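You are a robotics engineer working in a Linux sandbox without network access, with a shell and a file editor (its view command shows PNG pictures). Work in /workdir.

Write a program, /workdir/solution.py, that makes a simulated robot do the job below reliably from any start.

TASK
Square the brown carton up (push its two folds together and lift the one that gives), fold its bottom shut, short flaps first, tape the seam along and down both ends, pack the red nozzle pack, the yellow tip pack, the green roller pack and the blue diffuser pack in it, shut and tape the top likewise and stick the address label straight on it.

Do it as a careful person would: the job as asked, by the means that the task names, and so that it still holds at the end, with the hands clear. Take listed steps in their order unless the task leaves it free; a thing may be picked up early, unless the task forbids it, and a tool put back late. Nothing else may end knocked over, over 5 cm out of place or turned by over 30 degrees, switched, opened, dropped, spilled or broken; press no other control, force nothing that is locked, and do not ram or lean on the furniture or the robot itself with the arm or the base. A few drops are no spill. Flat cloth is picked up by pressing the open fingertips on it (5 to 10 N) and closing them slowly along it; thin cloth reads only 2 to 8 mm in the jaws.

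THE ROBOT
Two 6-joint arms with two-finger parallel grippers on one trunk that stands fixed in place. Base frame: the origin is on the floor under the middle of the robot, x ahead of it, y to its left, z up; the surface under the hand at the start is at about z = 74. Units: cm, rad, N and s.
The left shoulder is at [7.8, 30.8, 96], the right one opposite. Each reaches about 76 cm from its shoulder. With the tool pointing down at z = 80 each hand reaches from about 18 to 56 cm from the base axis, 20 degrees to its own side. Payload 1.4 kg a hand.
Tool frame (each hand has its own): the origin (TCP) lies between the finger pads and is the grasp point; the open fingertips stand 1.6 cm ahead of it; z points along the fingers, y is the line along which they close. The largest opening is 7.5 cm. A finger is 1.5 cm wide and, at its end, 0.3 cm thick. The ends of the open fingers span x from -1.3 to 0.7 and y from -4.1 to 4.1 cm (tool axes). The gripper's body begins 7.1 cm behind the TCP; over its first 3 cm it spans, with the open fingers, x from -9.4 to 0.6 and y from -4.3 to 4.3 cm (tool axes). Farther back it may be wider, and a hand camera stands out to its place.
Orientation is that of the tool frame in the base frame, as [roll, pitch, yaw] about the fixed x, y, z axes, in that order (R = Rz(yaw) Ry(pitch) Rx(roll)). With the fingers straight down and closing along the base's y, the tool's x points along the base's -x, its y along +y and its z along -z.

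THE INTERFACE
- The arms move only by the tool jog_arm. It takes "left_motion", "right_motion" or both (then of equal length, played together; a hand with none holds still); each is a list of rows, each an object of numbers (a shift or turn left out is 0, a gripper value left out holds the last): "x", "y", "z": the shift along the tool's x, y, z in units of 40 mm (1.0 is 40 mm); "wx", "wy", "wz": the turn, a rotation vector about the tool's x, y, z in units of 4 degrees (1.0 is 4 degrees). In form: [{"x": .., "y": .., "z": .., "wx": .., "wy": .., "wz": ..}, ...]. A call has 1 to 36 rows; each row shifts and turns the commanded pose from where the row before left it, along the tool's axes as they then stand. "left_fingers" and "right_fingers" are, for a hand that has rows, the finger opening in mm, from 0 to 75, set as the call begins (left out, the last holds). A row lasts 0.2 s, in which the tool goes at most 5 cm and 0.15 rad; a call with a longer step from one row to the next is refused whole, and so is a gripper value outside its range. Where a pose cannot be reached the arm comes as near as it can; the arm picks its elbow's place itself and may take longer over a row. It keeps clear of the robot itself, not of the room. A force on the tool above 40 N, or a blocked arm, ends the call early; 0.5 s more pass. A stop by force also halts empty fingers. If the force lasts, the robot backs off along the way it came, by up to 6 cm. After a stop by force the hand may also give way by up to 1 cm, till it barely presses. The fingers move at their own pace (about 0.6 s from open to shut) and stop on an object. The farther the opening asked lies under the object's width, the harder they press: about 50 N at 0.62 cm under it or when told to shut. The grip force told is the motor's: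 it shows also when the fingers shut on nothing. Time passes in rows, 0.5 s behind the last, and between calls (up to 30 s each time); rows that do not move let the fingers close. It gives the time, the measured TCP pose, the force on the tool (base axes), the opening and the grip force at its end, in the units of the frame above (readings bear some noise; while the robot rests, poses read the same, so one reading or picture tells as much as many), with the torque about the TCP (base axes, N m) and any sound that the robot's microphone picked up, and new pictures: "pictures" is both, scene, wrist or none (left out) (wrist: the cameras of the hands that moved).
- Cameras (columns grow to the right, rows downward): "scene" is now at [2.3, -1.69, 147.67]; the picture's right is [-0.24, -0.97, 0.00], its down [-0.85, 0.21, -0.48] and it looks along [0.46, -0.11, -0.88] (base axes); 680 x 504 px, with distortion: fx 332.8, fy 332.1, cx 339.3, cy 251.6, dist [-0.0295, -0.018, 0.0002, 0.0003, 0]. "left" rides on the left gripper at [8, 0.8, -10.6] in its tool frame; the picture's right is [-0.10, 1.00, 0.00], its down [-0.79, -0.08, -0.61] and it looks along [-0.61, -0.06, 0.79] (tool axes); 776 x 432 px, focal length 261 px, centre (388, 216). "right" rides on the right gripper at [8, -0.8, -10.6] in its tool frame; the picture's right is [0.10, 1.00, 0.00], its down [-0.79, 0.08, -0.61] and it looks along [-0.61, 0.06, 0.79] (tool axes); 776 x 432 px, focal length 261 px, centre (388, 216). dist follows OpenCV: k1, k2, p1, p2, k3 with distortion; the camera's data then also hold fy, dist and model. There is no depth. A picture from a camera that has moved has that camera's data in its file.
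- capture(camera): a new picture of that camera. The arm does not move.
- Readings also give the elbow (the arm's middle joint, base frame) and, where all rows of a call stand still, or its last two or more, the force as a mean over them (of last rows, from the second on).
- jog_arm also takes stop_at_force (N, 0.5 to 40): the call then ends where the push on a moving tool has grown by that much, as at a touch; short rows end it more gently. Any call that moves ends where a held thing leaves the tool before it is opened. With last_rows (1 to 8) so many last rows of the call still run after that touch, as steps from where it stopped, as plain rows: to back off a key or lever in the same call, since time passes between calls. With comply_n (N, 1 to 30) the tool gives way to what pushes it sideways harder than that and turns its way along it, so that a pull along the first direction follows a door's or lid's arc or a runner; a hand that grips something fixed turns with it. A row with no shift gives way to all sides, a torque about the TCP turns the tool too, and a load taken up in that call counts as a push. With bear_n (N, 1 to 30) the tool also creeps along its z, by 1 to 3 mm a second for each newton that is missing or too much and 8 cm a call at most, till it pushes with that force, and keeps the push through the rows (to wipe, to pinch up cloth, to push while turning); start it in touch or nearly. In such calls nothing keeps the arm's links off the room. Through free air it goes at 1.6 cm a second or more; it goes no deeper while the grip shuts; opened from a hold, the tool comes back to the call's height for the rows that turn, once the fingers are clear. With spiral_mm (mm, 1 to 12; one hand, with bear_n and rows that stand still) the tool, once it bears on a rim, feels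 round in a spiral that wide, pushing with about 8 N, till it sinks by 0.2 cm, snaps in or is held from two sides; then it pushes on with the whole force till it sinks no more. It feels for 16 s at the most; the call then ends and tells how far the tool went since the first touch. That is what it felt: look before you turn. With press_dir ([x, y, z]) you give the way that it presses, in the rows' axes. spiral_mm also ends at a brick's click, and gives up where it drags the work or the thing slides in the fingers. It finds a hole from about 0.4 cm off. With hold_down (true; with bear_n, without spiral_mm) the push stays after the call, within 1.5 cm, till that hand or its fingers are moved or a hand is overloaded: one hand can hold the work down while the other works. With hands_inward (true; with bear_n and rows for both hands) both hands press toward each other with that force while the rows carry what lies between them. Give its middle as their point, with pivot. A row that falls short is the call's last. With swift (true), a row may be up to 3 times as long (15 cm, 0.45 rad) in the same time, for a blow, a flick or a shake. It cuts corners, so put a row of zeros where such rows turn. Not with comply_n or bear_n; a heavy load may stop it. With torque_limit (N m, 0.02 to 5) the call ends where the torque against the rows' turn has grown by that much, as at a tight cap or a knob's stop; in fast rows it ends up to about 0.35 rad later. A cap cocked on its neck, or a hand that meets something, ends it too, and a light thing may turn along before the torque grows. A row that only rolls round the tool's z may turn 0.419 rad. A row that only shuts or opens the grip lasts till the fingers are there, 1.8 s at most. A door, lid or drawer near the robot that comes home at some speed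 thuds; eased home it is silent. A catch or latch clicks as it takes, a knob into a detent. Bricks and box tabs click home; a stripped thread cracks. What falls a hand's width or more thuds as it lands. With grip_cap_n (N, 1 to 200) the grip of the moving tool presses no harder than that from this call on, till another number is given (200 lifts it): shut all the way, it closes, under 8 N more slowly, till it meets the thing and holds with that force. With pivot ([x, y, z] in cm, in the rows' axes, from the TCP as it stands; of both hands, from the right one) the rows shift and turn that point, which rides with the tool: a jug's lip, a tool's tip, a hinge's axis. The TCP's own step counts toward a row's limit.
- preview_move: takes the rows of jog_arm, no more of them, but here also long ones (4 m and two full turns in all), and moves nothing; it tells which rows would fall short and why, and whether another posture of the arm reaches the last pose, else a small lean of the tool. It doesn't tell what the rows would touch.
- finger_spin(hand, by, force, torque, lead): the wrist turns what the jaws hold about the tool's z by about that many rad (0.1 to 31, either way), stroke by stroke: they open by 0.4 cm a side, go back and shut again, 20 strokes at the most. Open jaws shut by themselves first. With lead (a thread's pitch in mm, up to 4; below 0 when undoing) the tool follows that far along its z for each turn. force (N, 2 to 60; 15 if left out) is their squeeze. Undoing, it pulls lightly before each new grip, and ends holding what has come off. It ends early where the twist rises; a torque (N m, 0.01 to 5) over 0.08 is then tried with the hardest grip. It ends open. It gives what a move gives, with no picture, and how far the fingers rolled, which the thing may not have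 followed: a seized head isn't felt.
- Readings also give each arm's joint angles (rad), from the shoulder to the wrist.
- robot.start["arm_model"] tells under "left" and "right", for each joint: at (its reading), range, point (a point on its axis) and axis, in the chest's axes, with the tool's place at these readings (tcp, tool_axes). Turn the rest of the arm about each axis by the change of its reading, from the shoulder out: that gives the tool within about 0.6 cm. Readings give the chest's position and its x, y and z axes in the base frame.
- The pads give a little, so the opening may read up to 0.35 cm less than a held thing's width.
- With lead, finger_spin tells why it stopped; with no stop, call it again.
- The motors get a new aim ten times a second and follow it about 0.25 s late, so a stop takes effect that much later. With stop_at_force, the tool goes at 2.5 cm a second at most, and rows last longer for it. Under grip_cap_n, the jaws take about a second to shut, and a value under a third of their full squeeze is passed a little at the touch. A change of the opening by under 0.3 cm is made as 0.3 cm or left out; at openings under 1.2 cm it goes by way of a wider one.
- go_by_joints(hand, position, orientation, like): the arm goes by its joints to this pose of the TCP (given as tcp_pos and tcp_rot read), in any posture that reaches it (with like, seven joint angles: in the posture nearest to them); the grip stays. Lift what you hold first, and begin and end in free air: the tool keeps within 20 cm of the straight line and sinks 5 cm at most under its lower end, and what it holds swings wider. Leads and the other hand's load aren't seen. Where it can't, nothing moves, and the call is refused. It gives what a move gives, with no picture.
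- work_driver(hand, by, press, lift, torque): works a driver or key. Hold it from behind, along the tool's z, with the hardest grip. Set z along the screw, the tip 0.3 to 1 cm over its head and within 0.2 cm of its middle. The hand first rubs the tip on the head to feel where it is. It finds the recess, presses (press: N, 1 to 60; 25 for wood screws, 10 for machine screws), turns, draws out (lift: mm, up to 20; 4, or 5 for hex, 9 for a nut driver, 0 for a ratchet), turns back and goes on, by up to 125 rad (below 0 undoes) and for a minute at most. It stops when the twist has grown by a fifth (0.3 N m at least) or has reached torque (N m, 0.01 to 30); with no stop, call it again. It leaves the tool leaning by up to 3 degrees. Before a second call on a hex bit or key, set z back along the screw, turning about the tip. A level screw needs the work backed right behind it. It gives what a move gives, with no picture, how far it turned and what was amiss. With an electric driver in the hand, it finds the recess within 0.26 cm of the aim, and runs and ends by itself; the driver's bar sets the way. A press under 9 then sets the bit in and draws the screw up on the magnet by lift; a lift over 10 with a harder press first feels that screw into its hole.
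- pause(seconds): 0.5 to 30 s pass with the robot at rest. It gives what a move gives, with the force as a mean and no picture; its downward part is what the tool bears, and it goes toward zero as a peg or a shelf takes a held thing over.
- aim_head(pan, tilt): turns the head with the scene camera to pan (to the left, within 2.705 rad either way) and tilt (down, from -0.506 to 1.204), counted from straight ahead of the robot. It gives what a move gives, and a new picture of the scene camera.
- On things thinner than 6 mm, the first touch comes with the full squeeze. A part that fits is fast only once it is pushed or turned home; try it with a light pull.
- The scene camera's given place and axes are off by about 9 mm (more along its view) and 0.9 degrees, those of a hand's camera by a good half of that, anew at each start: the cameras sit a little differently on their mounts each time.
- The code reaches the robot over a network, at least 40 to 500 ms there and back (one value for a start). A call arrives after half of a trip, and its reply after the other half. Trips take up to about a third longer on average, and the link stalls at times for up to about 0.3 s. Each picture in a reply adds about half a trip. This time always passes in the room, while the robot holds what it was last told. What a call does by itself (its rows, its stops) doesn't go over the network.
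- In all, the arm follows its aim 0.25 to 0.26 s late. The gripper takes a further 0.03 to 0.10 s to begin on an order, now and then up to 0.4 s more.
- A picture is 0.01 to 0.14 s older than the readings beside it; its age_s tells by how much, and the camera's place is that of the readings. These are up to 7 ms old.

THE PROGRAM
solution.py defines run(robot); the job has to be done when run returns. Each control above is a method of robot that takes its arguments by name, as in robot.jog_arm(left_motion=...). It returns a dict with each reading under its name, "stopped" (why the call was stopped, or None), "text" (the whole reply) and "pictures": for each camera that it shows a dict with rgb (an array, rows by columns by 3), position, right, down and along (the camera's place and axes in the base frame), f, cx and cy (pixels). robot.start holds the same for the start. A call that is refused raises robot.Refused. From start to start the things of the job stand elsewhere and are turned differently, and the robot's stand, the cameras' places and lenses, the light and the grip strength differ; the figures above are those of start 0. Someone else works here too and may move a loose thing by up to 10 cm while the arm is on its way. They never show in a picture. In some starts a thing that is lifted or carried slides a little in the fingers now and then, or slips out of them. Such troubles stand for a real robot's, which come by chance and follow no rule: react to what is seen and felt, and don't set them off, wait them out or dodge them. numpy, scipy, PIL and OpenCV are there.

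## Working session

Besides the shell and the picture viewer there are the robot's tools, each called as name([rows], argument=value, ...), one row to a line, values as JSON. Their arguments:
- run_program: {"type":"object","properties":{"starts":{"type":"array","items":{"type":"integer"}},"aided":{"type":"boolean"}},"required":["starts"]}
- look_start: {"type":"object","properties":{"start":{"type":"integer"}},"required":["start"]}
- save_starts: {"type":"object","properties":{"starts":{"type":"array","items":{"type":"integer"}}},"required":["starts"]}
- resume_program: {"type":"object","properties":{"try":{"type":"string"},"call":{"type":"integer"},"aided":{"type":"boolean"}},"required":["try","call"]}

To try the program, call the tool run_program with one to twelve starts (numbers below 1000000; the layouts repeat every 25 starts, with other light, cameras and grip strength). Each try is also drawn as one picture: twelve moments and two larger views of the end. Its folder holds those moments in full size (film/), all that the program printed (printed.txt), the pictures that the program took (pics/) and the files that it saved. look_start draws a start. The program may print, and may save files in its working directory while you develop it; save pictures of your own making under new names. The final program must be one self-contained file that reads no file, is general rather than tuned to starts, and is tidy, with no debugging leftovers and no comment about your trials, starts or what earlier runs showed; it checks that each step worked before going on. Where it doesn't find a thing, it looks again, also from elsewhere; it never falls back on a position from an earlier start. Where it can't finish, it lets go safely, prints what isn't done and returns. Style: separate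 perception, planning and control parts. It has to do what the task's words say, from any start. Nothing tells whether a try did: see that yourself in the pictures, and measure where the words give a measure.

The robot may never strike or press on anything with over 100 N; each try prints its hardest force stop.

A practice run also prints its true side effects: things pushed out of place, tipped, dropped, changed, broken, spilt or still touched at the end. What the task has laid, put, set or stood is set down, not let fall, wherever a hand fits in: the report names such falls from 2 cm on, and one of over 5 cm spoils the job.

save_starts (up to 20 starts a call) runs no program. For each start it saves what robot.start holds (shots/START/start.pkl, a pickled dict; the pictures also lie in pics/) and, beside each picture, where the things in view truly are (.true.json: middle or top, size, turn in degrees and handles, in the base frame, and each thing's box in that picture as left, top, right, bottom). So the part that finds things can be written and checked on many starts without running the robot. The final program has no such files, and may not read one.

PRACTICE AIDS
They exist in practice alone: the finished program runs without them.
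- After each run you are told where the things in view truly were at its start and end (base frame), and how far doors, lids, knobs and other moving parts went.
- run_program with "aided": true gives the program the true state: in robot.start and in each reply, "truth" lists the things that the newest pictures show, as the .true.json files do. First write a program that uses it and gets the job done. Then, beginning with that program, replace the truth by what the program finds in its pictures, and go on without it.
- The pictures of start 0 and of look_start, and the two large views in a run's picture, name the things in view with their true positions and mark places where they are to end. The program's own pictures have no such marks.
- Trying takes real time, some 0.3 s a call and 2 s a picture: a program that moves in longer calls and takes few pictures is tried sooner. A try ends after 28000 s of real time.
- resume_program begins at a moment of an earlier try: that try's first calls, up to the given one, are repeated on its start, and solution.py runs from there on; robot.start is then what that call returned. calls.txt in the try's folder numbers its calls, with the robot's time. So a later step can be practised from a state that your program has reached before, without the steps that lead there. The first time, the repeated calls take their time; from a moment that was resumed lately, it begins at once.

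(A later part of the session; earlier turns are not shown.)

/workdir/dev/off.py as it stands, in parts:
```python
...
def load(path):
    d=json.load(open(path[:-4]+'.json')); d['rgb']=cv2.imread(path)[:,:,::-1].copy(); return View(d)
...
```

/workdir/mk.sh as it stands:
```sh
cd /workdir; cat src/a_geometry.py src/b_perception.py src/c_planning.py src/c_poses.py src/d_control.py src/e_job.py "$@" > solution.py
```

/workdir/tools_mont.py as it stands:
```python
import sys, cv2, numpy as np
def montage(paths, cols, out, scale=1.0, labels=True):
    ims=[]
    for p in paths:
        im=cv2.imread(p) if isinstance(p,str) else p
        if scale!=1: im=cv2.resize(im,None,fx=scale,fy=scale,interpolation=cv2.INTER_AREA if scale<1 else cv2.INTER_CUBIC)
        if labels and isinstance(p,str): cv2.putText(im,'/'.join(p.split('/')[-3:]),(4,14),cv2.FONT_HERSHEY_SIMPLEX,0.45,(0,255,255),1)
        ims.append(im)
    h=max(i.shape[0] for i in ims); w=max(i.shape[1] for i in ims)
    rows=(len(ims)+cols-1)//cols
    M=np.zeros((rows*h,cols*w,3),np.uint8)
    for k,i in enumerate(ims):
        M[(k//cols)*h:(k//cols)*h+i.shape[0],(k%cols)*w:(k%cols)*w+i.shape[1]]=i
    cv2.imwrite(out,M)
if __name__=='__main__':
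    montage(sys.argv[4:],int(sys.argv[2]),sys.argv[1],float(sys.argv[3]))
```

```bash
cd /workdir; cat dev/wrap.py; cat mkdev.py; cat tr.sh; cat sc.py; ls; ls dev; ls runs 2>/dev/null | tail -30
```

```text
# ---------------------------------------------------------------- development wrapper
import pickle, sys, base64, traceback, time as _time
np.set_printoptions(precision=1, suppress=True, linewidth=200)
STOP_AFTER = None
RESUME = None
FORMS = {id(FLAT): ("FLAT",), id(LYING): ("LYING",)}
_KEEP = []
def _described(f):
    def g(*a):
        form = f(*a); _KEEP.append(form); FORMS[id(form)] = (f.__name__, a); return form
    return g
tube_form, standing_form = _described(tube_form), _described(standing_form)
_trace = open("trace.txt", "w")
def note(*a):
    print(*a, file=_trace, flush=True)
def _chain():
    f, names = sys._getframe(2), []
    while f:
        n = f.f_code.co_name
        if n not in ("send", "<genexpr>", "<lambda>", "attempt", "run", "<module>", "call", "_attempt", "_w", "<listcomp>", "<dictcomp>") and "solution" in f.f_code.co_filename: names.append(n)
        f = f.f_back
    return "<".join(names[:4])
def _short(name):
    name = name.replace("brown carton", "C").replace("address ", "").replace("red tape ", "")
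    if "flap" in name: w = name.split(); return w[1][0] + w[2][0].upper()
    if "left wall" in name: return "th"
    if "pack" in name: return name.split()[0]
    return name
class Proxy:
    def __init__(s, robot):
        s.robot, s.start, s.Refused, s.n, s.T, s.log, s.pics, s.shown, s.cpu = robot, robot.start, robot.Refused, 0, {}, [], 0, {}, _time.process_time()
        s.arms = None; s.t = 0
    def __getattr__(s, name):
        def call(**k):
            cpu = _time.process_time() - s.cpu
            try: x = getattr(s.robot, name)(**k)
            except s.Refused as e:
                note("REFUSED", _chain(), e); raise
            s.cpu = _time.process_time()
            s.n += 1; s.t = x.get("time_s", s.t)
            line = "#%d %.0f %s%s" % (s.n, s.t, _chain(), " cpu%.0f" % cpu if cpu > 3 else "")
            if x.get("pictures"): s.pics += len(x["pictures"]); line += " PIC"
            for h in SIDES:
                if h + "_motion" in k:
                    line += " %s%s F%s g%.1f" % (h[0].upper(), np.array(x[h + "_tcp_pos"]), np.round(x[h + "_contact_force"]).astype(int), x[h + "_finger_gap"])
            if x.get("stopped"): line += " STOPPED " + str(x["stopped"])
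            if "out of reach" in x.get("text", ""): line += " SHORT"
            if x.get("heard"): line += " HEARD " + str(x["heard"])
            for t in x.get("truth") or []:
                key = _short(t["name"]); s.T[key] = t
                if "wall" in key or "inside" in key: continue
                v = np.array([t["now"] / 3.0]) if "now" in t else np.r_[np.array(t.get("centre", t.get("top"))) * 3, t.get("yaw", 0) / 2, t.get("tilt", 0) / 2]
                if key not in s.shown or np.abs(v - s.shown[key]).max() > 1:
                    s.shown[key] = v
                    line += " | %s=%s" % (key, "%.0f" % t["now"] if "now" in t else "%s,%.0f,t%.0f" % (np.array(t.get("centre", t.get("top"))), t.get("yaw", 0), t.get("tilt", 0)))
            note(re.sub(r"\[ +", "[", re.sub(r" +", " ", line)))
            s.log.append((s.n, name, _chain(), {k: v for k, v in x.items() if k != "pictures"}, s.arms and {h: tuple(a) for h, a in s.arms.aim.items()}))
            return x
        return call
def true_box(proxy):
    t = proxy.T["C"]; return np.array(t["centre"]), t["yaw"], t["tilt"]
def _frame(f): return "(%.1f,%.1f,%.0f)" % (f.p[0], f.p[1], yaw_of(f.R))
_expect = expect
def expect(c, t):
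    if not c: note("TROUBLE", t, "@", sys._getframe(1).f_code.co_name, "<", sys._getframe(2).f_code.co_name)
    return _expect(c, t)
def _logged(name):
    f = globals()[name]
    def _w(*a, **k):
        r = f(*a, **k)
        note("   ", name, k.get("name", a[1] if len(a) > 1 and isinstance(a[1], str) else ""), "%s misfit %.2f seen %.2f" % (r.values, r.misfit, r.seen) if isinstance(r, Fit) else r)
        return r
    globals()[name] = _w
for _n in ("find_carton", "find_flat_carton", "find_pack", "find_gun", "find_label", "find_pack_below", "find_roller", "taped_share", "find_stuck_label"):
    _logged(_n)
def _plain(x):
    if isinstance(x, Form): return ("@form", FORMS[id(x)])
    if isinstance(x, tuple) and hasattr(x, "_fields"): return ("@nt", type(x).__name__, [_plain(v) for v in x])
    if isinstance(x, np.ndarray): return ("@np", x.tolist(), x.shape)
    if isinstance(x, (list, tuple)): return ("@" + type(x).__name__, [_plain(v) for v in x])
    if isinstance(x, dict): return ("@dict", {k: _plain(v) for k, v in x.items()})
    if isinstance(x, np.generic): return x.item()
    return x
def _full(x):
    if not isinstance(x, tuple): return x
    if x[0] == "@form": return globals()[x[1][0]](*x[1][1]) if len(x[1]) > 1 else globals()[x[1][0]]
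    if x[0] == "@nt": return globals()[x[1]](*[_full(v) for v in x[2]])
    if x[0] == "@np": return np.array(x[1], float).reshape(x[2])
    if x[0] == "@dict": return {k: _full(v) for k, v in x[1].items()}
    return {"@list": list, "@tuple": tuple}[x[0]](_full(v) for v in x[1])
def _state(job):
    skip = ("arms", "eyes", "bench", "robot", "reply")
    return _plain({k: {a: b for a, b in vars(o).items() if a not in skip and not callable(b)} for k, o in (("job", job), ("arms", job.arms), ("eyes", job.eyes), ("bench", job.bench))})
def run(robot):
    proxy = Proxy(robot); job = Job(proxy); proxy.arms = job.arms
    steps, first, states = job.steps(), 0, {}
    if RESUME:
        first, proxy.n, state, reply = pickle.loads(base64.b64decode(RESUME))
        for k, o in (("job", job), ("arms", job.arms), ("eyes", job.eyes), ("bench", job.bench)): vars(o).update(_full(state)[k])
        job.arms.reply = reply
    result = "DONE"
    def keep(key, number):
        states[key] = (number, proxy.n, _state(job), {k: v for k, v in job.arms.reply.items() if k not in ("pictures", "truth")})
        pickle.dump(states, open("states.pkl", "wb"))
    attempt = job.attempt
    def _attempt(step, *a, **k):
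        keep("c%d" % proxy.n, -1); note("--- attempt", step.__name__, "at call", proxy.n); return attempt(step, *a, **k)
    job.attempt = _attempt; steps = job.steps(); job.keep = lambda: (keep("c%d" % proxy.n, -1), note("--- kept at call", proxy.n))
    if "experiment" in globals(): steps, first = [("experiment", lambda: experiment(job, proxy))], 0
    try:
        for number, (name, step) in list(enumerate(steps))[first:]:
            note("=== STEP", number, name, "at call", proxy.n)
            keep(number, number)
            if STOP_AFTER is not None and number > STOP_AFTER: result = "HALTED before " + name; break
            try: step()
            except Trouble as trouble:
                result = "FAILED %s: %s" % (name, trouble)
                with contextlib.suppress(Trouble): job.free_hands()
                break
            if name.startswith('finding'):
                b = job.bench
                note("    table", corners(b.table)[:, 0].min(), corners(b.table)[:, 1].max(), "leaflet", [l.centre for l in b.leaflet], "mount", job.eyes.mount * vec(10, 10, 10, 1000, 1000, 1000))
    except Exception:
        result = "CRASH " + traceback.format_exc()
    note(result); _trace.close()
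    pickle.dump(proxy.log, open("log.pkl", "wb"))
    troubles = [l.strip()[8:] for l in open("trace.txt") if l.startswith("TROUBLE")]
    print(result, "| %.0f s, %d calls, %d pics |" % (proxy.t, proxy.n, proxy.pics), troubles)
#!/usr/bin/env python3
# mkdev.py [stop_after] [run step]
import sys,glob,pickle,base64,subprocess
subprocess.run(['sh','/workdir/mk.sh','dev/wrap.py']+sys.argv[4:])
t=open('/workdir/solution.py').read()
if len(sys.argv)>1 and sys.argv[1]!='-': t=t.replace('STOP_AFTER = None','STOP_AFTER = '+sys.argv[1])
if len(sys.argv)>3 and sys.argv[2]!='-':
    d=glob.glob(f'/workdir/runs/{sys.argv[2]}*')[0]; s=pickle.load(open(d+'/states.pkl','rb'))[int(sys.argv[3]) if sys.argv[3].isdigit() else sys.argv[3]]
    t=t.replace('RESUME = None','RESUME = '+repr(base64.b64encode(pickle.dumps(s,2)).decode())); print('resume',d,'call',s[1])
open('/workdir/solution.py','w').write(t); compile(t,'solution.py','exec')
#!/bin/bash
# tr.sh run_start from to [width]  : trace lines between call numbers, without pictures/parking
f=$(ls -d /workdir/runs/$1*| head -1)/trace.txt
awk -v a=$2 -v b=$3 '/^#/{n=substr($1,2)+0} n>=a&&n<=b' $f | grep -v "^#[0-9]* [0-9]* \(picture\|hand\)<[a-z_<]* PIC$" | grep -v "travel<park<[^|]*$" | sed -e 's/move<//; s/ misfit / m/; s/ seen / s/' | cut -c1-${4:-200}
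#!/usr/bin/env python3
# usage: sc.py run cam cols scale x0,y0,x1,y1 [indices...]
import sys,glob,cv2
from tools_mont import montage
d=glob.glob('/workdir/runs/%03d_*'%int(sys.argv[1]))[0]
fs=sorted(glob.glob(d+'/pics/*_%s.png'%sys.argv[2])) if sys.argv[2]!='film' else sorted(glob.glob(d+'/film/*.png'))
if len(sys.argv)>6: fs=[fs[int(i)] for i in sys.argv[6:]]
ims=[]
for f in fs:
    im=cv2.imread(f)
    if sys.argv[2] in('left','right'): im=cv2.rotate(im,cv2.ROTATE_180)
    if sys.argv[5]!='-':
        x0,y0,x1,y1=map(int,sys.argv[5].split(',')); im=im[y0:y1,x0:x1]
    k=float(sys.argv[4]); im=cv2.resize(im,None,fx=k,fy=k,interpolation=cv2.INTER_CUBIC if k>1 else cv2.INTER_AREA)
    cv2.putText(im,f.split('/')[-1][:-4],(4,14),cv2.FONT_HERSHEY_SIMPLEX,0.45,(0,255,255),1); ims.append(im)
montage(ims,int(sys.argv[3]),'/workdir/v/m.png')
aims.py
dev
dry.py
ed.py
mk.sh
mkdev.py
pics
runs
sc.py
shots
solution.py
src
src_old
stack.py
stack2.py
start0
tools_mont.py
tr.sh
v
cam.py
col.py
ctl0.py
drysim.py
e1.py
e10.py
e11.py
e12.py
e13.py
e14.py
e15.py
e16.py
e17.py
e18.py
e19.py
e2.py
e20.py
e21.py
e22.py
e23.py
e24.py
e25.py
e26.py
e27.py
e28.py
e29.py
e3.py
e30.py
e31.py
e32.py
e4.py
e5.py
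e6.py
e7.py
e8.py
e9.py
force.py
kin.py
last.py
layouts.py
lib.py
list.py
off.py
p5.py
reach1.py
reach2.py
reach3.py
reach4.py
reach5.py
reach6.py
reach7.py
reach8.py
rig.py
s_clamp.py
s_fold.py
s_label.py
s_pack.py
s_pinch.py
s_roll.py
s_roll2.py
s_tape.py
survey.py
t1.py
t10.py
t2.py
t3.py
t4.py
t5.py
t6.py
t7.py
t8.py
t9.py
top.py
wrap.py
x1.py
x2.py
x3.py
061_start5
062_start5
063_start5
064_start5
065_start5
066_start5
067_start5
068_start5
069_start5
070_start5
071_start5
072_start5
073_start0
073_start12
073_start16
073_start21
073_start3
073_start9
074_start0
074_start1
074_start2
074_start5
075_start1
075_start2
075_start3
075_start5
076_start1
077_start5
078_start5
079_start5
```

```bash
cd /workdir; ls runs/075_start3; grep -n "STEP\|attempt\|TROUBLE\|taped" runs/075_start3/trace.txt; tail -3 runs/075_start3/trace.txt | cut -c1-250; ls runs/075_start3/pics | tail -4; cat dev/x2.py
```

```text
calls.txt
film
film.png
log.pkl
pics
printed.txt
solution.py
states.pkl
trace.txt
1:=== STEP 0 finding the things at call 0
20:=== STEP 1 squaring the carton up at call 10
75:=== STEP 2 standing it bottom up at call 57
84:=== STEP 3 folding its bottom shut at call 63
106:TROUBLE a long flap is not folded @ fold_long_flap < attempt
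137:=== STEP 4 taping its bottom at call 99
227:    taped_share  (np.float64(0.813953488372093), np.float64(6.5))
228:=== STEP 5 laying it over at call 182
    taped_share  (np.float64(0.813953488372093), np.float64(6.5))
=== STEP 5 laying it over at call 182
HALTED before laying it over
208_scene.json
208_scene.png
209_scene.json
209_scene.png
def experiment(job, px):
    arms, bench = job.arms, job.bench
    for force, gz in ((8.0, 0.5), (5.0, 0.0), (12.0, 0.0)):
        job.see_carton()
        grip, ahead = (-2.5, HALF_WIDTH + gz), HALF_TUBE + 2.5
        start = Pose(spot(bench.carton, grip[0], 0, grip[1]), bench.carton.R)
        frames, holds = plan_roll(start, job.station, ahead, bench.solid(), bench.blocks("carton")); note("XX", force, holds)
        def hands(frame, gap, force=0.0):
            return {side: squeeze_pose(side, frame, holds[side], gap, force) for side in SIDES}
        job.approach(hands(frames[0], STAND_OFF))
        way = frames[:1] + sweep(frames[1], frames[2], 5) + [frames[3]]
        for h in [hands(frames[0], 0.0)] + [hands(frame, -0.4, force) for frame in way]:
            arms.move(h, step=1.1, turn=3.3)
            c, w = px.T["C"], px.T
            note("XX", *[arms.point(s, finger_edge(INWARD[s])) for s in SIDES], "Fy %.0f %.0f" % tuple(exerted(s, arms.aim[s], arms.pose(s), arms.point(s))[1] for s in SIDES), true_box(px), px.T["th"]["now"], w["th"]["centre"], w.get("C right wall", {}).get("centre"))
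        arms.move(together([hands(f, -0.4, force) for f in way[::-1]] + [hands(frames[0], 0.0), hands(frames[0], STAND_OFF)]))
```

View /workdir/runs/075_start3/film.png

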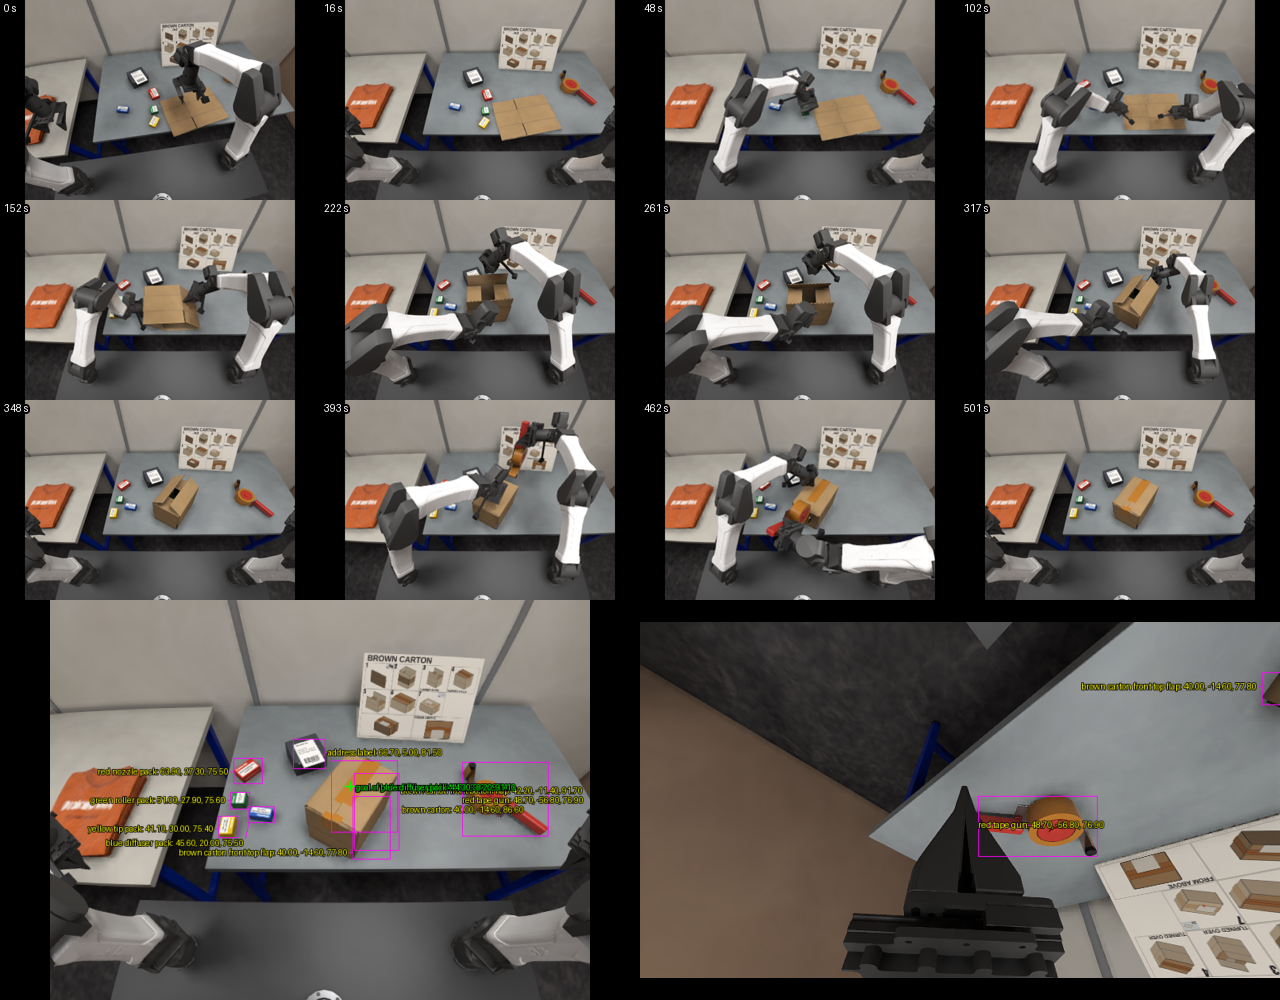

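```bash
cd /workdir; ./mkdev.py - 075_start3 5; ./tr.sh 075_start3 55 182 170 | head -130
```

```text
resume /workdir/runs/075_start3 call 182
#55 152 pause<bend_over<open_out<square_up
#56 156 bend_over<open_out<square_up R[43.3 -32.2 92.3] F[-2 2 0] g0.6 | th=92
#57 156 picture<scene<find<see_carton PIC | rB=-0 | rT=-0
    find_carton  [ 43.1 -11.6   2.6  93. ] m0.02 s0.96
=== STEP 2 standing it bottom up at call 57
#58 162 travel<approach<squeeze_along L[38.9 3.4 82.8] F[0 0 -1] g0.0 R[40.4 -27.4 82.8] F[1 -2 -1] g0.0
    find_carton  [ 43.1 -11.6   2.7  92.7] m0.01 s0.96
#60 171 squeeze_along<roll_box L[41. 6.7 93.7] F[-3 8 0] g0.0 R[42.1 -17.6 93.2] F[-6 -8 -1] g0.0 | th=84
#61 174 squeeze_along<roll_box L[42.9 7.8 90.5] F[-6 8 1] g0.0 R[43.4 -16.5 89.6] F[-2 -7 -1] g0.0
#62 176 squeeze_along<roll_box L[43.4 11.1 89.6] F[-4 -1 0] g0.0 R[43.3 -19.5 89.8] F[1 0 -1] g0.0
#63 176 picture<scene<find<see_carton PIC | C=[35.1 -3.9 86.6],-86,t90
    find_carton  [43.1 -3.5  3.6  4.1 -3.8 -2.5  3.6] m0.02 s0.97
=== STEP 3 folding its bottom shut at call 63
#64 183 travel<approach<fold_short_flaps L[42.1 12.5 97.3] F[0 0 -1] g0.0 R[44.1 -19.4 97.4] F[-1 0 0] g0.0
    find_carton  [43.1 -3.4  3.3  5.6 -2.2  1.6  3.2] m0.03 s0.97
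#66 189 fold_short_flaps<fold L[42.1 4.3 87.9] F[-4 0 0] g0.0 R[43.4 -11.3 88.2] F[-1 2 1] g0.0 | C=[35.5 -3.6 86.6],-85,t90 | rB=150 | lB=149 | th=87
#67 190 settle<fold_short_flaps<fold L[42.6 4.3 88. ] F[-6 0 1] g0.0 R[43.5 -11.2 88. ] F[-2 1 2] g0.0
#68 191 settle<fold_short_flaps<fold L[42.8 4.2 87.9] F[1 -3 2] g0.0 R[43.5 -11.1 88. ] F[0 1 1] g0.0
#69 192 settle<fold_short_flaps<fold L[42.6 4.2 88. ] F[-2 -1 1] g0.0
#70 208 pause<fold_short_flaps<fold
#71 212 fold_short_flaps<fold L[42.4 10.6 98.2] F[2 -1 1] g0.0 R[44. -17.5 98.2] F[-4 1 -2] g0.0 | rB=91 | lB=89
    find_carton  [43.3 -3.2  3.9 88.9 90.1  0.3  0.3] m0.02 s0.96
#73 219 travel<approach<fold_long_flap L[32.1 -4.3 91.3] F[0 -2 1] g0.0 R[53.9 -2.9 99.2] F[-3 -1 -1] g0.0
#74 220 settle<approach<fold_long_flap L[32. -4.3 91. ] F[0 0 1] g0.0 R[53.8 -3. 98.5] F[1 -1 0] g0.0
#75 221 settle<approach<fold_long_flap R[53.9 -2.9 98.9] F[2 1 0] g0.0
    find_carton  [43.7 -3.1  2.1 90.1 89.9 -1.1  2.4] m0.02 s0.72
#77 228 fold_long_flap<fold L[33.3 -4.3 90.8] F[-2 1 -1] g0.0 R[47.9 -3.6 95. ] F[2 -1 11] g0.0 | C=[34.9 -3.6 86.6],-88,t90 | bB=49
#78 235 pause<fold_long_flap<fold
#79 239 fold_long_flap<fold L[31.7 -4.4 90.7] F[1 -1 0] g0.0 R[50.7 -3.2 98.4] F[-3 -1 0] g0.0 | C=[33.5 -3.7 86.6],-89,t90 | bB=27
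    find_carton  [ 43.4  -3.9  -1.2  96.5  95.  -11.4  59.4] m0.03 s0.68
TROUBLE a long flap is not folded @ fold_long_flap < attempt
#81 240 free_hands<fold L[31.7 -4.4 90.6] F[0 1 0] g0.0 R[50.7 -3.2 98.5] F[2 0 1] g0.0
    find_gun  [ 58.7 -64.3  30.6] m0.04 s0.96
    find_label  [66.5  5.1 22.4] m0.01 s0.99
    find_pack red [ 63.8  27.4 135.7] m0.00 s0.92
    find_pack yellow [41.1 30.1  0.7] m0.02 s0.90
    find_pack green [51.  28.   1.3] m0.06 s0.83
    find_pack blue [45.5 20.1 79.1] m0.05 s0.84
    find_carton  [42.5 -3.7 -0.8 90.  91.9 -4.5 60.9] m0.07 s0.98
#87 260 travel<approach<fold_long_flap L[31.2 -3.7 90.7] F[-1 2 2] g0.0 R[53.2 -4.6 98.9] F[-1 0 0] g0.0
#88 261 settle<approach<fold_long_flap R[53.2 -4.2 99. ] F[3 0 1] g0.0
    find_carton  [43.2 -3.8 -2.2 89.5 89.2 -8.4 56.6] m0.04 s0.69
#90 268 fold_long_flap<fold L[33.2 -3.8 91.1] F[1 -1 0] g0.0 R[45.2 -4.8 94. ] F[-2 -3 13] g0.0 | C=[35.5 -3.8 86.6],-89,t90 | bB=90 | bT=4
#91 274 pause<fold_long_flap<fold
#92 278 fold_long_flap<fold L[31.3 -3.8 91. ] F[1 -1 0] g0.0 R[50.1 -4.3 98.4] F[-2 0 0] g0.0 | bB=53
    find_carton  [43.1 -3.4 -0.9 89.8 86.7  4.2 51.2] m0.02 s0.65
#94 282 travel<approach<fold_long_flap L[32.1 -2.9 98.9] F[-1 0 1] g0.0 R[53.6 -3.9 90.6] F[-1 0 0] g0.0
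    find_carton  [43.2 -3.4 -0.1 89.9 89.8  3.2 53.4] m0.01 s0.52
#96 289 fold_long_flap<fold L[39.2 -2.9 93.4] F[-2 1 15] g0.0 R[52.1 -3.9 91.2] F[-1 0 0] g0.0 | C=[35. -3.7 86.6],-91,t90 | fB=90
#97 296 pause<fold_long_flap<fold
#98 300 fold_long_flap<fold L[35.2 -3.1 98.3] F[1 -1 0] g0.0 R[53.5 -3.8 90.7] F[-1 0 0] g0.0 | C=[35.7 -4.1 86.6],-92,t90 | fB=53
    find_carton  [43.6 -4.  -2.1 90.5 89.4 59.  55.3] m0.01 s0.64
=== STEP 4 taping its bottom at call 99
#100 307 travel<approach<squeeze_along L[44.2 11.5 87.1] F[-2 0 1] g0.0 R[41.9 -19.4 86.5] F[0 0 0] g0.0
    find_carton  [43.5 -4.3 -2.1 88.9 86.7 67.6 53.8] m0.02 s0.96
#102 314 squeeze_along<shift_box<tape L[34. -1.3 87.4] F[-5 4 1] g0.0 R[53.7 -15.2 86.3] F[2 -2 0] g0.0 | C=[40.3 -14.8 86.7],-33,t90 | th=92
#103 317 squeeze_along<shift_box<tape L[30.9 0.8 86.9] F[1 -1 0] g0.0 R[56.4 -16.7 86.5] F[-8 3 1] g0.0
    find_carton  [44.2 -8.1 57.1 92.6 92.5 51.9 58.6] m0.01 s0.95
#105 326 travel<reach_for_gun<tow_gun L[20.1 49.9 98.2] F[1 0 0] g0.0 R[47.3 -72.8 82.7] F[-5 7 0] g0.0
#106 327 settle<reach_for_gun<tow_gun R[47.5 -72.5 82. ] F[-2 1 1] g6.0
#108 330 tow_gun<take_gun<tape R[47.5 -72.6 77.2] F[3 -6 1] g6.0
#109 332 grip<tow_gun<take_gun R[47.7 -72.5 77.5] F[0 -2 2] g2.2 | gun=[59.1 -64.3 77.6],25,t13
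#110 335 tow_gun<take_gun<tape R[38.7 -67.6 77.6] F[3 -4 -2] g2.2 | gun=[49.1 -57.5 77.5],35,t13
#111 336 settle<tow_gun<take_gun R[38.6 -67. 77.4] F[-1 2 2] g2.2 | gun=[48.8 -57.1 77.5],35,t13
#112 338 settle<tow_gun<take_gun R[38.7 -67. 77.4] F[0 0 1] g2.2
#113 339 settle<tow_gun<take_gun R[38.7 -67. 77.3] F[0 1 4] g2.2
#114 340 tow_gun<take_gun<tape R[38.6 -67.1 77.5] F[0 2 2] g2.2
#115 342 grip<tow_gun<take_gun R[38.6 -67.1 77.4] F[1 -1 -1] g5.0 | gun=[49.6 -57.8 76.9],35,t0
#116 344 tow_gun<take_gun<tape R[38.4 -66.8 82.2] F[0 -1 0] g5.0
    find_gun  [ 49.5 -57.6  35. ] m0.03 s0.95
#119 352 travel<reach_for_gun<take_gun R[45.6 -62.5 83.4] F[-1 1 0] g0.0
#120 353 settle<reach_for_gun<take_gun R[45.8 -62.3 83.2] F[0 -2 0] g6.0
#122 356 take_gun<tape R[45.8 -62.5 76.5] F[0 1 0] g6.0
#123 358 grip<take_gun<tape R[46. -62.8 76.5] F[0 0 1] g2.2 | gun=[48.8 -56.8 76.9],40,t1
#124 360 take_gun<tape R[45.9 -62.6 84.3] F[0 1 -4] g2.2 | gun=[48.6 -56.6 84.6],40,t1
    find_carton  [44.1 -8.  57.4 89.  89.  53.7 59.6] m0.01 s0.96
#126 369 travel<tape R[64.1 -26.9 112.1] F[-4 0 -7] g2.2 | gun=[66.9 -27.7 106.1],43,t97 | carton leaflet=[89.5 -35.2 87.3],-94,t0
#127 371 travel<tape R[65.6 -20.8 108.5] F[-8 1 -7] g2.2 | gun=[66.9 -21.9 102.2],176,t86
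#128 372 go<tape R[65.6 -20.8 108.6] F[-2 1 -5] g2.2
    find_roller  [ 0.3 -0.8 -5.9 -2.5] m0.06 s0.82
#130 380 travel<hold_flaps<tape L[40.8 -6.1 99.5] F[-3 4 -3] g0.0
#131 382 settle<hold_flaps<tape L[40.7 -5.9 99. ] F[0 0 0] g7.5
#132 383 settle<hold_flaps<tape L[40.8 -5.8 99.1] F[-1 0 -1] g7.5
#133 386 hold_flaps<tape L[40.3 -5.1 95. ] F[-2 4 4] g7.5 | bB=65 | fB=74 | bT=0
#134 388 hold_flaps<tape L[40.1 -4.9 93.5] F[-1 2 12] g7.5 | bB=85 | fB=90
#135 391 hold_flaps<tape L[39.8 -4.9 93. ] F[-2 2 22] g7.5 | C=[39.9 -14.7 86.6],-33,t90
#136 393 grip<hold_flaps<tape L[39.5 -5.5 92.9] F[-2 1 21] g4.1 | bB=90
#137 395 go<tape_first_end<tape R[62.4 -18.3 105.5] F[4 -2 -4] g2.2 | gun=[63.6 -19.5 99.1],176,t85
#138 396 go<tape_first_end<tape R[62.4 -18.1 105.6] F[-2 -1 -6] g2.2
#139 399 go<tape_first_end<tape R[60. -16.5 105.7] F[-2 -3 -6] g2.2 | gun=[61.3 -17.9 99.5],173,t85
#140 401 go<tape_first_end<tape R[59.3 -16.1 106.1] F[10 -4 -4] g2.2 | gun=[60.8 -17.6 99.8],179,t86
#141 403 go<tape_first_end<tape R[59.3 -16. 108.1] F[4 -4 -4] g2.2 HEARD rip | gun=[60.8 -17.5 101.8],179,t86
#142 404 go<tape_first_end<tape R[59.3 -16.1 110. ] F[0 -1 -7] g2.2 HEARD rip | gun=[60.7 -17.5 103.8],179,t86
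#143 405 go<tape_first_end<tape R[59.2 -16.2 110.8] F[2 -1 -6] g2.2 | gun=[60.6 -17.7 104.5],-179,t86
#144 406 go<tape_first_end<tape R[59.2 -16.2 111.4] F[2 -2 -4] g2.2 | gun=[60.6 -17.7 105.2],179,t86
#145 408 go<tape_first_end<tape R[59. -16.2 112.1] F[2 -1 -3] g2.2 | gun=[60.3 -17.5 105.8],176,t86
#146 409 go<tape_first_end<tape R[57.3 -14.8 111.9] F[0 0 -4] g2.2 | gun=[58. -15.7 105.7],171,t84
#147 410 go<roll<tape_seam R[56.6 -14.3 112.1] F[1 -1 4] g2.2 HEARD rip | gun=[57.5 -15.4 106. ],172,t85
#148 412 go<roll<tape_seam R[54.8 -13.1 112.8] F[4 0 2] g2.2 HEARD rip | gun=[56.1 -14.6 106.7],-171,t85
#149 414 go<roll<tape_seam R[52.5 -11.6 113.2] F[4 0 4] g2.2 | gun=[54.1 -13.4 107.1],-136,t85
#150 416 go<roll<tape_seam R[49.7 -9.9 113.3] F[3 -1 2] g2.2 HEARD rip | gun=[51.6 -12. 107.5],-91,t85
#151 420 lift_left_hand<tape_seam<tape L[39.5 -3.8 97. ] F[-1 0 -1] g4.0
#152 426 travel<tape_seam<tape L[42.3 37.9 98.3] F[-1 -1 0] g0.0
#153 428 go<roll<tape_seam R[45.9 -7.5 113.5] F[1 0 3] g2.2 HEARD rip | gun=[48.3 -10. 107.9],-58,t85
#154 430 go<roll<tape_seam R[41.5 -4.9 113.4] F[0 0 1] g2.2 HEARD rip, rip | gun=[44.4 -7.8 108.1],-49,t85
#155 433 go<roll<tape_seam R[36.9 -1.9 112.4] F[1 1 3] g2.2 HEARD rip | gun=[40.4 -5.2 107.9],-44,t84
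#156 436 go<roll<tape_seam R[32.5 0.9 111. ] F[1 1 0] g2.2 HEARD rip | gun=[36.5 -2.9 107.2],-42,t84
#157 438 go<roll<tape_seam R[28.5 3.2 109.1] F[1 0 1] g2.2 | gun=[32.8 -0.7 106.2],-40,t84
#158 440 go<roll<tape_seam R[25.6 5.4 107. ] F[0 -1 4] g2.2 | gun=[30.1 1.3 104.9],-39,t85
#159 444 travel<tape_seam<tape L[48.3 -5.3 96. ] F[2 -1 1] g0.0
#160 446 tape_seam<tape L[49.1 -5.6 93.5] F[1 -2 8] g0.0
#161 449 tape_seam<tape L[48.8 -5.4 93.2] F[0 -1 15] g0.0
#162 450 go<roll<tape_seam R[24.2 6.2 106.8] F[0 -2 1] g2.2 | gun=[28.7 2.2 104.8],-39,t85
#163 452 go<roll<tape_seam R[22.8 7.4 106.7] F[0 -2 0] g2.2 HEARD snap, rip | gun=[27.3 3.3 104.7],-39,t85
#164 453 go<tape_second_end<tape R[21.4 8. 105.7] F[-1 1 -3] g2.2 | gun=[25.8 4. 103.4],-39,t84
#165 455 go<tape_second_end<tape R[21.5 8.4 103.4] F[-1 4 -3] g2.2 | gun=[25.8 4.5 101.3],-38,t85
#166 456 go<tape_second_end<tape R[21.5 8.1 102.9] F[-4 3 -4] g2.2 HEARD rip | gun=[25.7 4.4 100.8],-38,t86
#167 458 go<tape_second_end<tape R[21.6 8.2 101.1] F[-5 2 -3] g2.2 HEARD rip | gun=[25.9 4.5 99. ],-37,t86
#168 460 go<tape_second_end<tape R[21.5 7.9 99.5] F[-4 2 -2] g2.2 | gun=[25.8 4.2 97.4],-37,t86
#169 462 go<tape_second_end<tape R[23.5 6.6 101.5] F[-4 1 -6] g2.2 | gun=[27.6 2.9 98.4],-38,t85
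#170 464 go<tape_second_end<tape R[25.3 5.5 103.5] F[-6 3 -5] g2.2 HEARD snap | gun=[29.2 2.1 99.6],-37,t86
#171 466 go<tape_second_end<tape R[22.6 6.6 104.2] F[0 0 -4] g2.2 | gun=[26.6 2.8 100.3],-40,t85
#172 470 lift_left_hand<tape L[48.6 -3.7 97.3] F[5 -2 1] g0.0
#174 483 travel<put_gun<tape R[47.9 -50.1 107.4] F[0 0 -3] g2.2 | gun=[47.5 -44. 105.9],76,t46
#175 487 travel<put_gun<tape R[45.9 -62.5 85. ] F[-5 4 -4] g2.2 | gun=[48.6 -56.5 85.3],40,t1
#176 489 put_gun<tape R[46. -62.7 79.5] F[0 0 -4] g2.2 | gun=[48.7 -56.6 79.9],40,t1
#177 492 put_gun<tape R[45.9 -62.9 76.5] F[5 -4 -1] g2.2 | gun=[48.7 -56.8 76.9],40,t0
#178 494 grip<let_go<put_gun R[45.4 -62.3 76.3] F[0 2 2] g6.0
#179 496 put_gun<tape R[45.4 -62.3 82.5] F[-3 2 0] g6.0
    find_carton  [44.2 -8.  57.6 92.  92.4 84.9 92. ] m0.02 s0.96
```

```bash
cd /workdir; python3 - <<'E'
import cv2
im=cv2.imread('runs/075_start3/pics/209_scene.png'); print(im.shape)
c=im[150:340,270:450]; cv2.imwrite('v/m.png',cv2.resize(c,None,fx=5,fy=5,interpolation=cv2.INTER_CUBIC))
E
grep -n "snap" -r runs/0[3-7]*/printed.txt | cut -c1-160 | head -20; cat dev/s_tape.py | head -120
```

```text
(504, 680, 3)
runs/055_start5/printed.txt:11:    r.move({'right': gun_pose(box, s + fix[1], z + fix[2], lam, F, fix[0])}, step=step, turn=3); r.snap(show=False); gun_line(r, 
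runs/058_start5/printed.txt:16:    r.move(at(f, -0.4, F), step=1, turn=3); r.snap(show=False); flaps_line(r, 'sq')
runs/061_start5/printed.txt:28:    r.travel('right', gun_pose(box, -16, top - 5, -10), solid_of(r, top, 0)); r.snap(show=False); gun_line(r, box, 'ready')
runs/069_start5/printed.txt:60:165 -12.6 9.9 (4, 0) true [ -0.5 -12.6   9.6] off [ 0.4 -1.8 -0.6] lam -6 roll -2 yaw 0 box [45.  -6.8] -38.0 90 bB=90 bT=91 fB=9
runs/069_start5/printed.txt:78:204 15.5 4.4 (0, 0) true [ 2.3 15.7  4.7] off [-0.2 -1.7  0.2] lam 21 roll -2 yaw 0 box [45.2 -6.9] -38.0 90 bB=90 bT=90 fB=90 fT


def hold_down(r, box, top, avoid, F=15):
    def full(side, pose, hand):
        pl = arm_chain(side, solve_joints(side, pose)[0])[0]
        return np.vstack([arm_balls(side, pose, hand)] + [np.r_[pl[1] + (pl[2] - pl[1]) * t, 4.0] for t in (.25, .5, .75)])
    G = np.vstack([full('right', p, r.hand('right')[::2]) for p in avoid]); LH = hand_balls('left', 0)
    best = []
    for px, ps in ((3.5, -3), (3.5, -1), (3.5, 1)):
        pt = box.p + box.R @ vec(px, ps, top)
        for pitch in (30, 40, 50):
            for az in range(-115, -30, 15):
                pose = placing(pt, pointing(pitch, az))
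                m = reach_margin('left', pose, bearing('left', pose, pt, -UP * F), shifted(pose, UP * 3))
                if m > 0.03: best.append((round(ball_clearance(full('left', pose, LH), G), 1), round(m, 2), px, ps, pitch, az))
    _, _, px, ps, pitch, az = max(best); print('hold', max(best))
    pt = box.p + box.R @ vec(px, ps, top); pose = placing(pt, pointing(pitch, az))
    r.travel('left', shifted(pose, UP * 3), solid_of(r, top, 0), 0.0, keep=2.0)
    for f in (F / 2, F): r.move({'left': bearing('left', pose, pt, -UP * f)}, step=1.0)


def tape(r, top):
    box = standing(r)
    r.travel('right', gun_pose(box, -16, top - 5, -10), solid_of(r, top, 0)); r.snap(show=False); gun_line(r, box, 'ready')
    fix = vec(0, 0, 0); drift = vec(0, 0, 0)
    dry = 'dry' in r.reply
    true = lambda: box.R.T @ ((read_roller(r) if dry else true_roller(r)) - box.p)
    def go(s, z, lam, F=(0, 0), pic=False, step=0.6, learn=(0, 0, 0), show=True):
        r.move({'right': gun_pose(box, s + fix[1] + drift[1], z + fix[2] + drift[2], lam, F, fix[0] + drift[0])}, step=step, turn=4); r.snap(show=False)
        if show: gun_line(r, box, '%.1f %.1f %s' % (s, z, F))
        if pic: r.snap(cam='left', show=False)
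        if not dry:
            drift[:] += learn * (vec(0, s, z) - true())
            fix[:] = box.R.T @ (read_roller(r) - true_roller(r))
    go(-15, top - 6.5, -10, show=False)
    go(-14, top - 6.5, -10, learn=vec(.7, .5, .5))
    go(-12.55, top - 6.5, -10, (5, 0))
    go(-12.55, top - 0.5, -10, (4, 0), learn=vec(.5, 0, 0))
    for k in range(8):
        go(-12.55, top + 0.4 * k, -10, (3.5, 0))
        if true()[1] > -11.6: break
    drift[1:] = 0
    go(-10, top + 1.2, -10, (0, -5), learn=vec(.7, 0, 0))
    go(-7, top + 1.2, -5, (0, -6), learn=vec(.7, 0, 0))
    go(-4, top + 1.2, 0, (0, -6), learn=vec(.5, 0, 0))
    r.move({'left': [r.pose('left'), shifted(r.pose('left'), box.R @ vec(2, 2, 4))]}, step=1.2)
    r.travel('left', Pose(vec(42, 38, 98), pointing(55, -70)), solid_of(r, top, 0))
    go(0, top + 1.2, 15, (0, -6), learn=vec(.5, 0, 0))
    go(4, top + 1.2, 35, (0, -6), learn=vec(.5, 0, 0))
    go(7.5, top + 1.2, 52, (0, -6), learn=vec(.5, 0, 0))
    hold_down(r, box, top, [gun_pose(box, s, z, lam) for s, z, lam in ((8, top + 1.2, 55), (12.5, top, 55), (12.5, top - 6, 55), (13, top - 6, 25))])
    go(11, top + 1.2, 52, (0, -6), learn=vec(.5, 0, 0))
    for k in range(8):
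        go(12 + 0.5 * k, top + 1.2, 52, (0, -5))
        if true()[2] < top + 0.3: break
    z = true()[2] if not dry else top - 2
    go(12.55, z, 52, (-5, 0))
    go(12.55, top - 4, 52, (-5, 0), learn=vec(.5, 0, 0))
    go(12.55, top - 7, 52, (-5, 0))
    for lam in (40, 32, 24, 17):
        go(12.55, top - 7, lam, (-4, 0))
        if r.log[-1][2].get('heard') == 'snap': break
    go(15.5, top - 6, lam)
    r.move({'left': [r.pose('left'), shifted(r.pose('left'), vec(0, 3, 5))]}, step=1.2)
    r.travel('left', Pose(vec(42, 38, 98), pointing(55, -70)), solid_of(r, top, 0))
```

View /workdir/v/m.png

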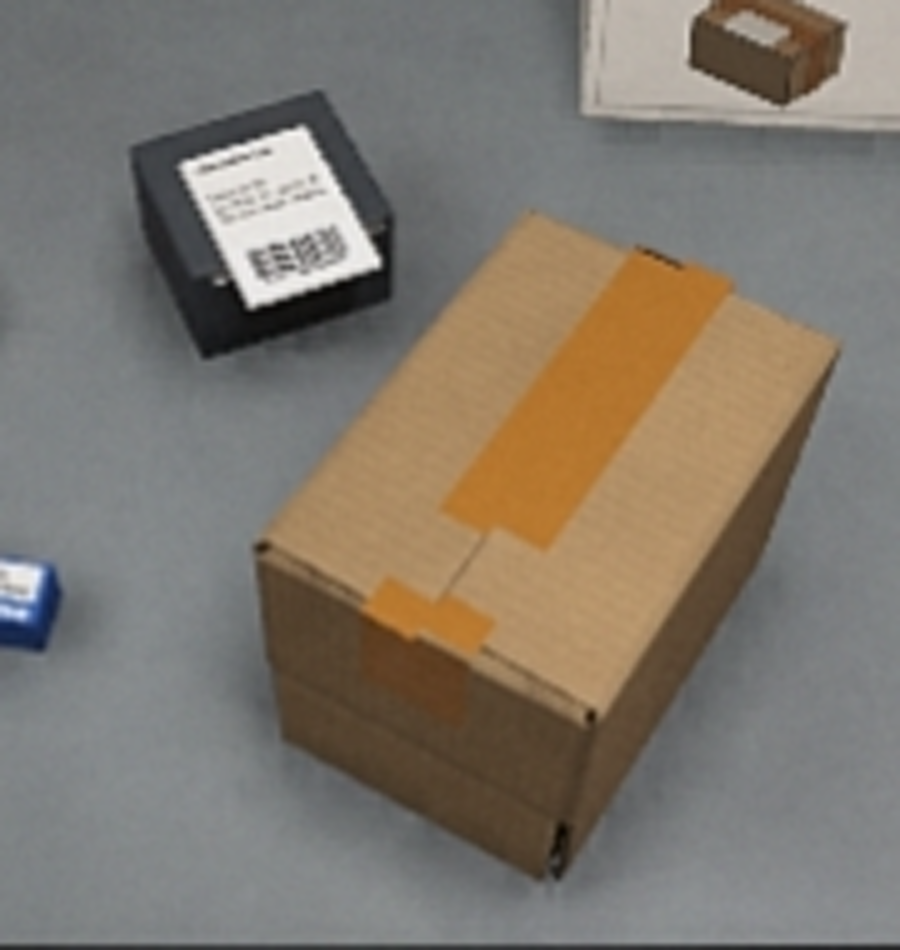

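```bash
cd /workdir; for r in 066 067 068 069 070; do echo == $r; grep -h "lam" runs/${r}_start5/printed.txt | grep -v "^ " | cut -c1-90,125-200 | tail -16; done; cat dev/s_tape.py >/dev/null; grep -n "def true_roller" -A14 dev/*.py | head -40
```

```text
== 066
== 067
== 068
== 069
169 -10.0 11.6 (0, -5) true [-0.6 -8.5 11.6] off [ 0.5 -1.2 -0.3] lam -8 roll -1 yaw 1 boxfB=90 fT=90 F [ 0.5 -0.6 -5.4]  rip
171 -7.0 11.6 (0, -6) true [-0.1 -7.9 11.7] off [ 0.5 -1.5 -0.1] lam -0 roll -1 yaw 0 box B=90 fT=90 F [ 0.5  0.3 -5.7]  
173 -4.0 11.6 (0, -6) true [-0.2 -4.5 11.6] off [ 0.4 -1.5 -0. ] lam 5 roll -1 yaw 0 box [=90 fT=90 F [ 0.4  0.1 -5.8]  rip
177 0.0 11.6 (0, -6) true [-0.9  0.5 11.6] off [ 0.6 -1.5  0.3] lam 19 roll -0 yaw 1 box [=90 fT=90 F [ 0.7 -0.4 -5.9]  rip, rip, rip
179 4.0 11.6 (0, -6) true [-0.8  4.  11.6] off [ 0.5 -1.4  0.9] lam 39 roll 1 yaw 1 box [490 fT=90 F [ 0.2 -0.5 -5.1]  rip, rip
181 7.5 11.6 (0, -6) true [ 0.3  7.6 11.6] off [ 0.6 -1.2  1.3] lam 57 roll 0 yaw 1 box [490 fT=90 F [ 1.4 -1.3 -5.9]  rip, rip
186 11.0 11.6 (0, -6) true [ 0.3 10.6 11.6] off [ 0.7 -1.2  1.4] lam 57 roll -0 yaw 1 box B=90 fT=90 F [ 1.1 -1.  -6.3]  rip
188 12.0 11.6 (0, -5) true [ 0.4 13.1  9.7] off [ 0.8 -0.9  1. ] lam 54 roll 0 yaw 2 box [=90 fT=90 F [ 1.3 -1.9 -3.5]  
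190 12.6 9.7 (-5, 0) true [-0.9  9.6 11.8] off [ 0.  -1.4  1.3] lam 61 roll -0 yaw -2 box B=90 fT=90 F [ 0.3 -3.7 -2.1]  rip
192 12.6 6.4 (-5, 0) true [-0.8  7.5 11.6] off [ 0.6 -0.8  1.6] lam 68 roll -0 yaw -4 box B=90 fT=90 F [ 0.2 -1.5 -6.5]  rip
194 12.6 3.4 (-5, 0) true [-0.4  6.2 11.6] off [ 0.5 -0.8  2.2] lam 73 roll -2 yaw -3 box B=90 fT=90 F [  0.1  -1.6 -11. ]  rip
196 12.6 3.4 (-4, 0) true [ 1.3  4.7 11.7] off [ 0.1 -1.4  2.1] lam 61 roll -6 yaw -4 box B=90 fT=90 F [  0.1   1.4 -11.1]  rip
198 12.6 3.4 (-4, 0) true [ 2.7  4.7 11.8] off [-0.2 -1.7  1.8] lam 51 roll -9 yaw -5 box B=90 fT=90 F [  2.2   0.4 -11.3]  
200 12.6 3.4 (-4, 0) true [ 5.1  5.5 11.8] off [-0.3 -1.7  1.3] lam 41 roll -12 yaw -5 boxfB=90 fT=90 F [ 0.7  1.2 -9. ]  
202 12.6 3.4 (-4, 0) true [ 6.7  6.5 12.1] off [-0.3 -1.7  1. ] lam 33 roll -14 yaw -4 boxfB=90 fT=90 F [  4.1  -0.9 -10.8]  
204 15.5 4.4 (0, 0) true [ 2.3 15.7  4.7] off [-0.2 -1.7  0.2] lam 21 roll -2 yaw 0 box [490 fT=90 F [ 2.3 -1.2 -3.7]  snap
== 070
dev/s_fold.py:139:def true_roller(r):
dev/s_fold.py-140-    g = true_gun(r)
dev/s_fold.py-141-    return g.p + g.R @ ROLLER
dev/s_fold.py-142-
dev/s_fold.py-143-
dev/s_fold.py-144-def gun_line(r, box, tag):
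dev/s_fold.py-145-    o = read_roller(r); b = standing(r); g = true_gun(r); x = box.R.T @ g.R[:, 0]; z = box.R.T @ g.R[:, 2]
dev/s_fold.py-146-    F = exerted('right', r.aim['right'], r.pose('right'), o)
dev/s_fold.py-147-    w = exerted('right', bearing('right', r.pose('right'), o + g.R @ vec(-12, 4, 0), UP * 5.0), r.pose('right'), o)
dev/s_fold.py-148-    print(r.n, tag, 'true', (box.R.T @ (true_roller(r) - box.p)).round(1), 'off', (box.R.T @ (true_roller(r) - o)).round(1), 'lam %.0f roll %.0f yaw %.0f' % (np.degrees(np.arctan2(-x[1], -x[2])), np.degrees(np.arcsin(z[2])), np.degrees(np.arcsin(-z[1]))), 'box', b.p[:2].round(1), r.T['brown carton']['yaw'], r.T['brown carton']['tilt'],
dev/s_fold.py-149-          ' '.join('%s=%.0f' % (k[0] + k.split()[1][0].upper(), r.T[k]['now']) for k in sorted(r.T) if 'flap' in k and k[0] in 'fb' and abs(r.T[k]['now']) > 3.5),
dev/s_fold.py-150-          'F', (box.R.T @ (F - w)).round(1), [k for k in r.fresh if 'tape' in k and 'gun' not in k] or '', r.log[-1][2].get('heard') or '')
```

```bash
cd /workdir; sed -n 120,141p dev/s_fold.py; cat dev/lib.py | head -40; python3 - <<'E'
import pickle
L=pickle.load(open('runs/075_start3/log.pkl','rb'))
for n,name,ch,x,aim in L:
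    if n in (163,): print(x['text'][:1200]); print([t for t in x['truth'] if 'gun' in t['name']])
E
```

```text
def gun_line(r, box, tag):
    p, R = r.pose('right'); Rg = R @ GRASP.R.T; o = p + Rg @ (ROLLER - GRASP.p)
    g = r.T['red tape gun']; b = standing(r)
    print(r.n, tag, 'roller', (box.R.T @ (o - box.p)).round(1), 'true c - read c', (vec(*g['centre']) - (p - Rg @ GRASP.p)).round(1), 'box', b.p[:2].round(1), r.T['brown carton']['yaw'], r.T['brown carton']['tilt'],
          ' '.join('%s=%.0f' % (k[0] + k.split()[1][0].upper(), r.T[k]['now']) for k in sorted(r.T) if 'flap' in k and k[0] in 'fb' and abs(r.T[k]['now']) > 2.5),
          'F', exerted('right', r.aim['right'], r.pose('right'), o).round(1), [k for k in r.fresh if 'tape' in k and 'gun' not in k], r.log[-1][2].get('heard') or '')


def read_roller(r):
    p, R = r.pose('right')
    return p + R @ GRASP.R.T @ (ROLLER - GRASP.p)


def true_gun(r):
    g = r.T['red tape gun']; c = vec(*g['centre']); Rg = r.pose('right').R @ GRASP.R.T
    a, b = unit(Rg @ vec(-9.35, -1.75, 0)), unit(vec(*g['handles'][0]) - c)
    return Pose(c, turned_by(np.cross(a, b)) @ Rg)


def true_roller(r):
    g = true_gun(r)
    return g.p + g.R @ ROLLER
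import sys,json,pickle,glob,os,time
sys.path.insert(0,'/workdir')
from tools_mont import montage
for f in ('a_geometry','b_perception','c_planning','c_poses'): exec(open(f'/workdir/src/{f}.py').read())
np.set_printoptions(precision=2,suppress=True,linewidth=170)
def pic(path):
    d=json.load(open(path[:-4]+'.json')); d['rgb']=cv2.imread(path)[:,:,::-1].copy(); return d
def truth(s):
    d={}
    for c in ['scene','right','left']:
        for t in json.load(open(f'/workdir/shots/{s}/pics/000_{c}.true.json'))['things']: d[t['name']]=t
    return d
def overlay(v,parts,k=3,pad=25,im=None):
    im=cv2.resize(v.rgb[:,:,::-1].copy(),None,fx=k,fy=k,interpolation=cv2.INTER_CUBIC)
    for p in parts:
        h=cv2.convexHull(((v.project(p)+.5)*k-.5).astype(np.float32)); cv2.polylines(im,[np.round(h*8).astype(np.int32)],True,(255,255,0),1,cv2.LINE_AA,3)
    P=v.project(np.vstack(parts)); a=np.maximum(P.min(0)-pad,0).astype(int)*k; b=(P.max(0)+pad).astype(int)*k
    return im[a[1]:b[1],a[0]:b[0]]
time_s: 451.8
left_tcp_pos: [48.79, -5.4, 93.22]
left_tcp_rot: [3.121, 0.871, 1.643]
left_contact_force: [0.1, -0.9, 16.4]
left_wrist_torque: [-0.07, -0.05, 0.01]
left_finger_gap: 0.0
left_grasp_force: 36.5
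left_joint angles: [0.55, 0.726, 0.0, 1.182, 0.611, 0.916, -0.723]
left_elbow: [22.71, 19.79, 115.7]
right_tcp_pos: [22.81, 7.38, 106.68]
right_tcp_rot: [-1.732, 0.648, -0.843]
right_contact_force: [0.2, -2.0, 0.0]
right_wrist_torque: [-0.28, -0.43, -0.02]
right_finger_gap: 2.17
right_grasp_force: 53.3
right_joint angles: [1.454, -0.178, 0.0, 2.37, -0.463, 2.192, -0.826]
right_elbow: [5.7, -32.72, 121.99]
right joints allow a turn about the tool's z of: [2.793, -1.222]
chest position: [-0.01, -0.02, 96.01]
chest axes: [[1.0, 0.0, 0.0003], [0.0, 1.0, 0.0], [-0.0003, 0.0, 1.0]]
head pan, tilt: [0.0, 0.998]
heard: snap, rip
[{'name': 'red tape gun', 'centre': [27.3, 3.3, 104.7], 'size': [30.7, 12.5, 5.8], 'yaw': -39.0, 'tilt': 85, 'foot_top_z': [91.2, 118.2], 'handles': [[20.3, 8.7, 108.1]]}]
```

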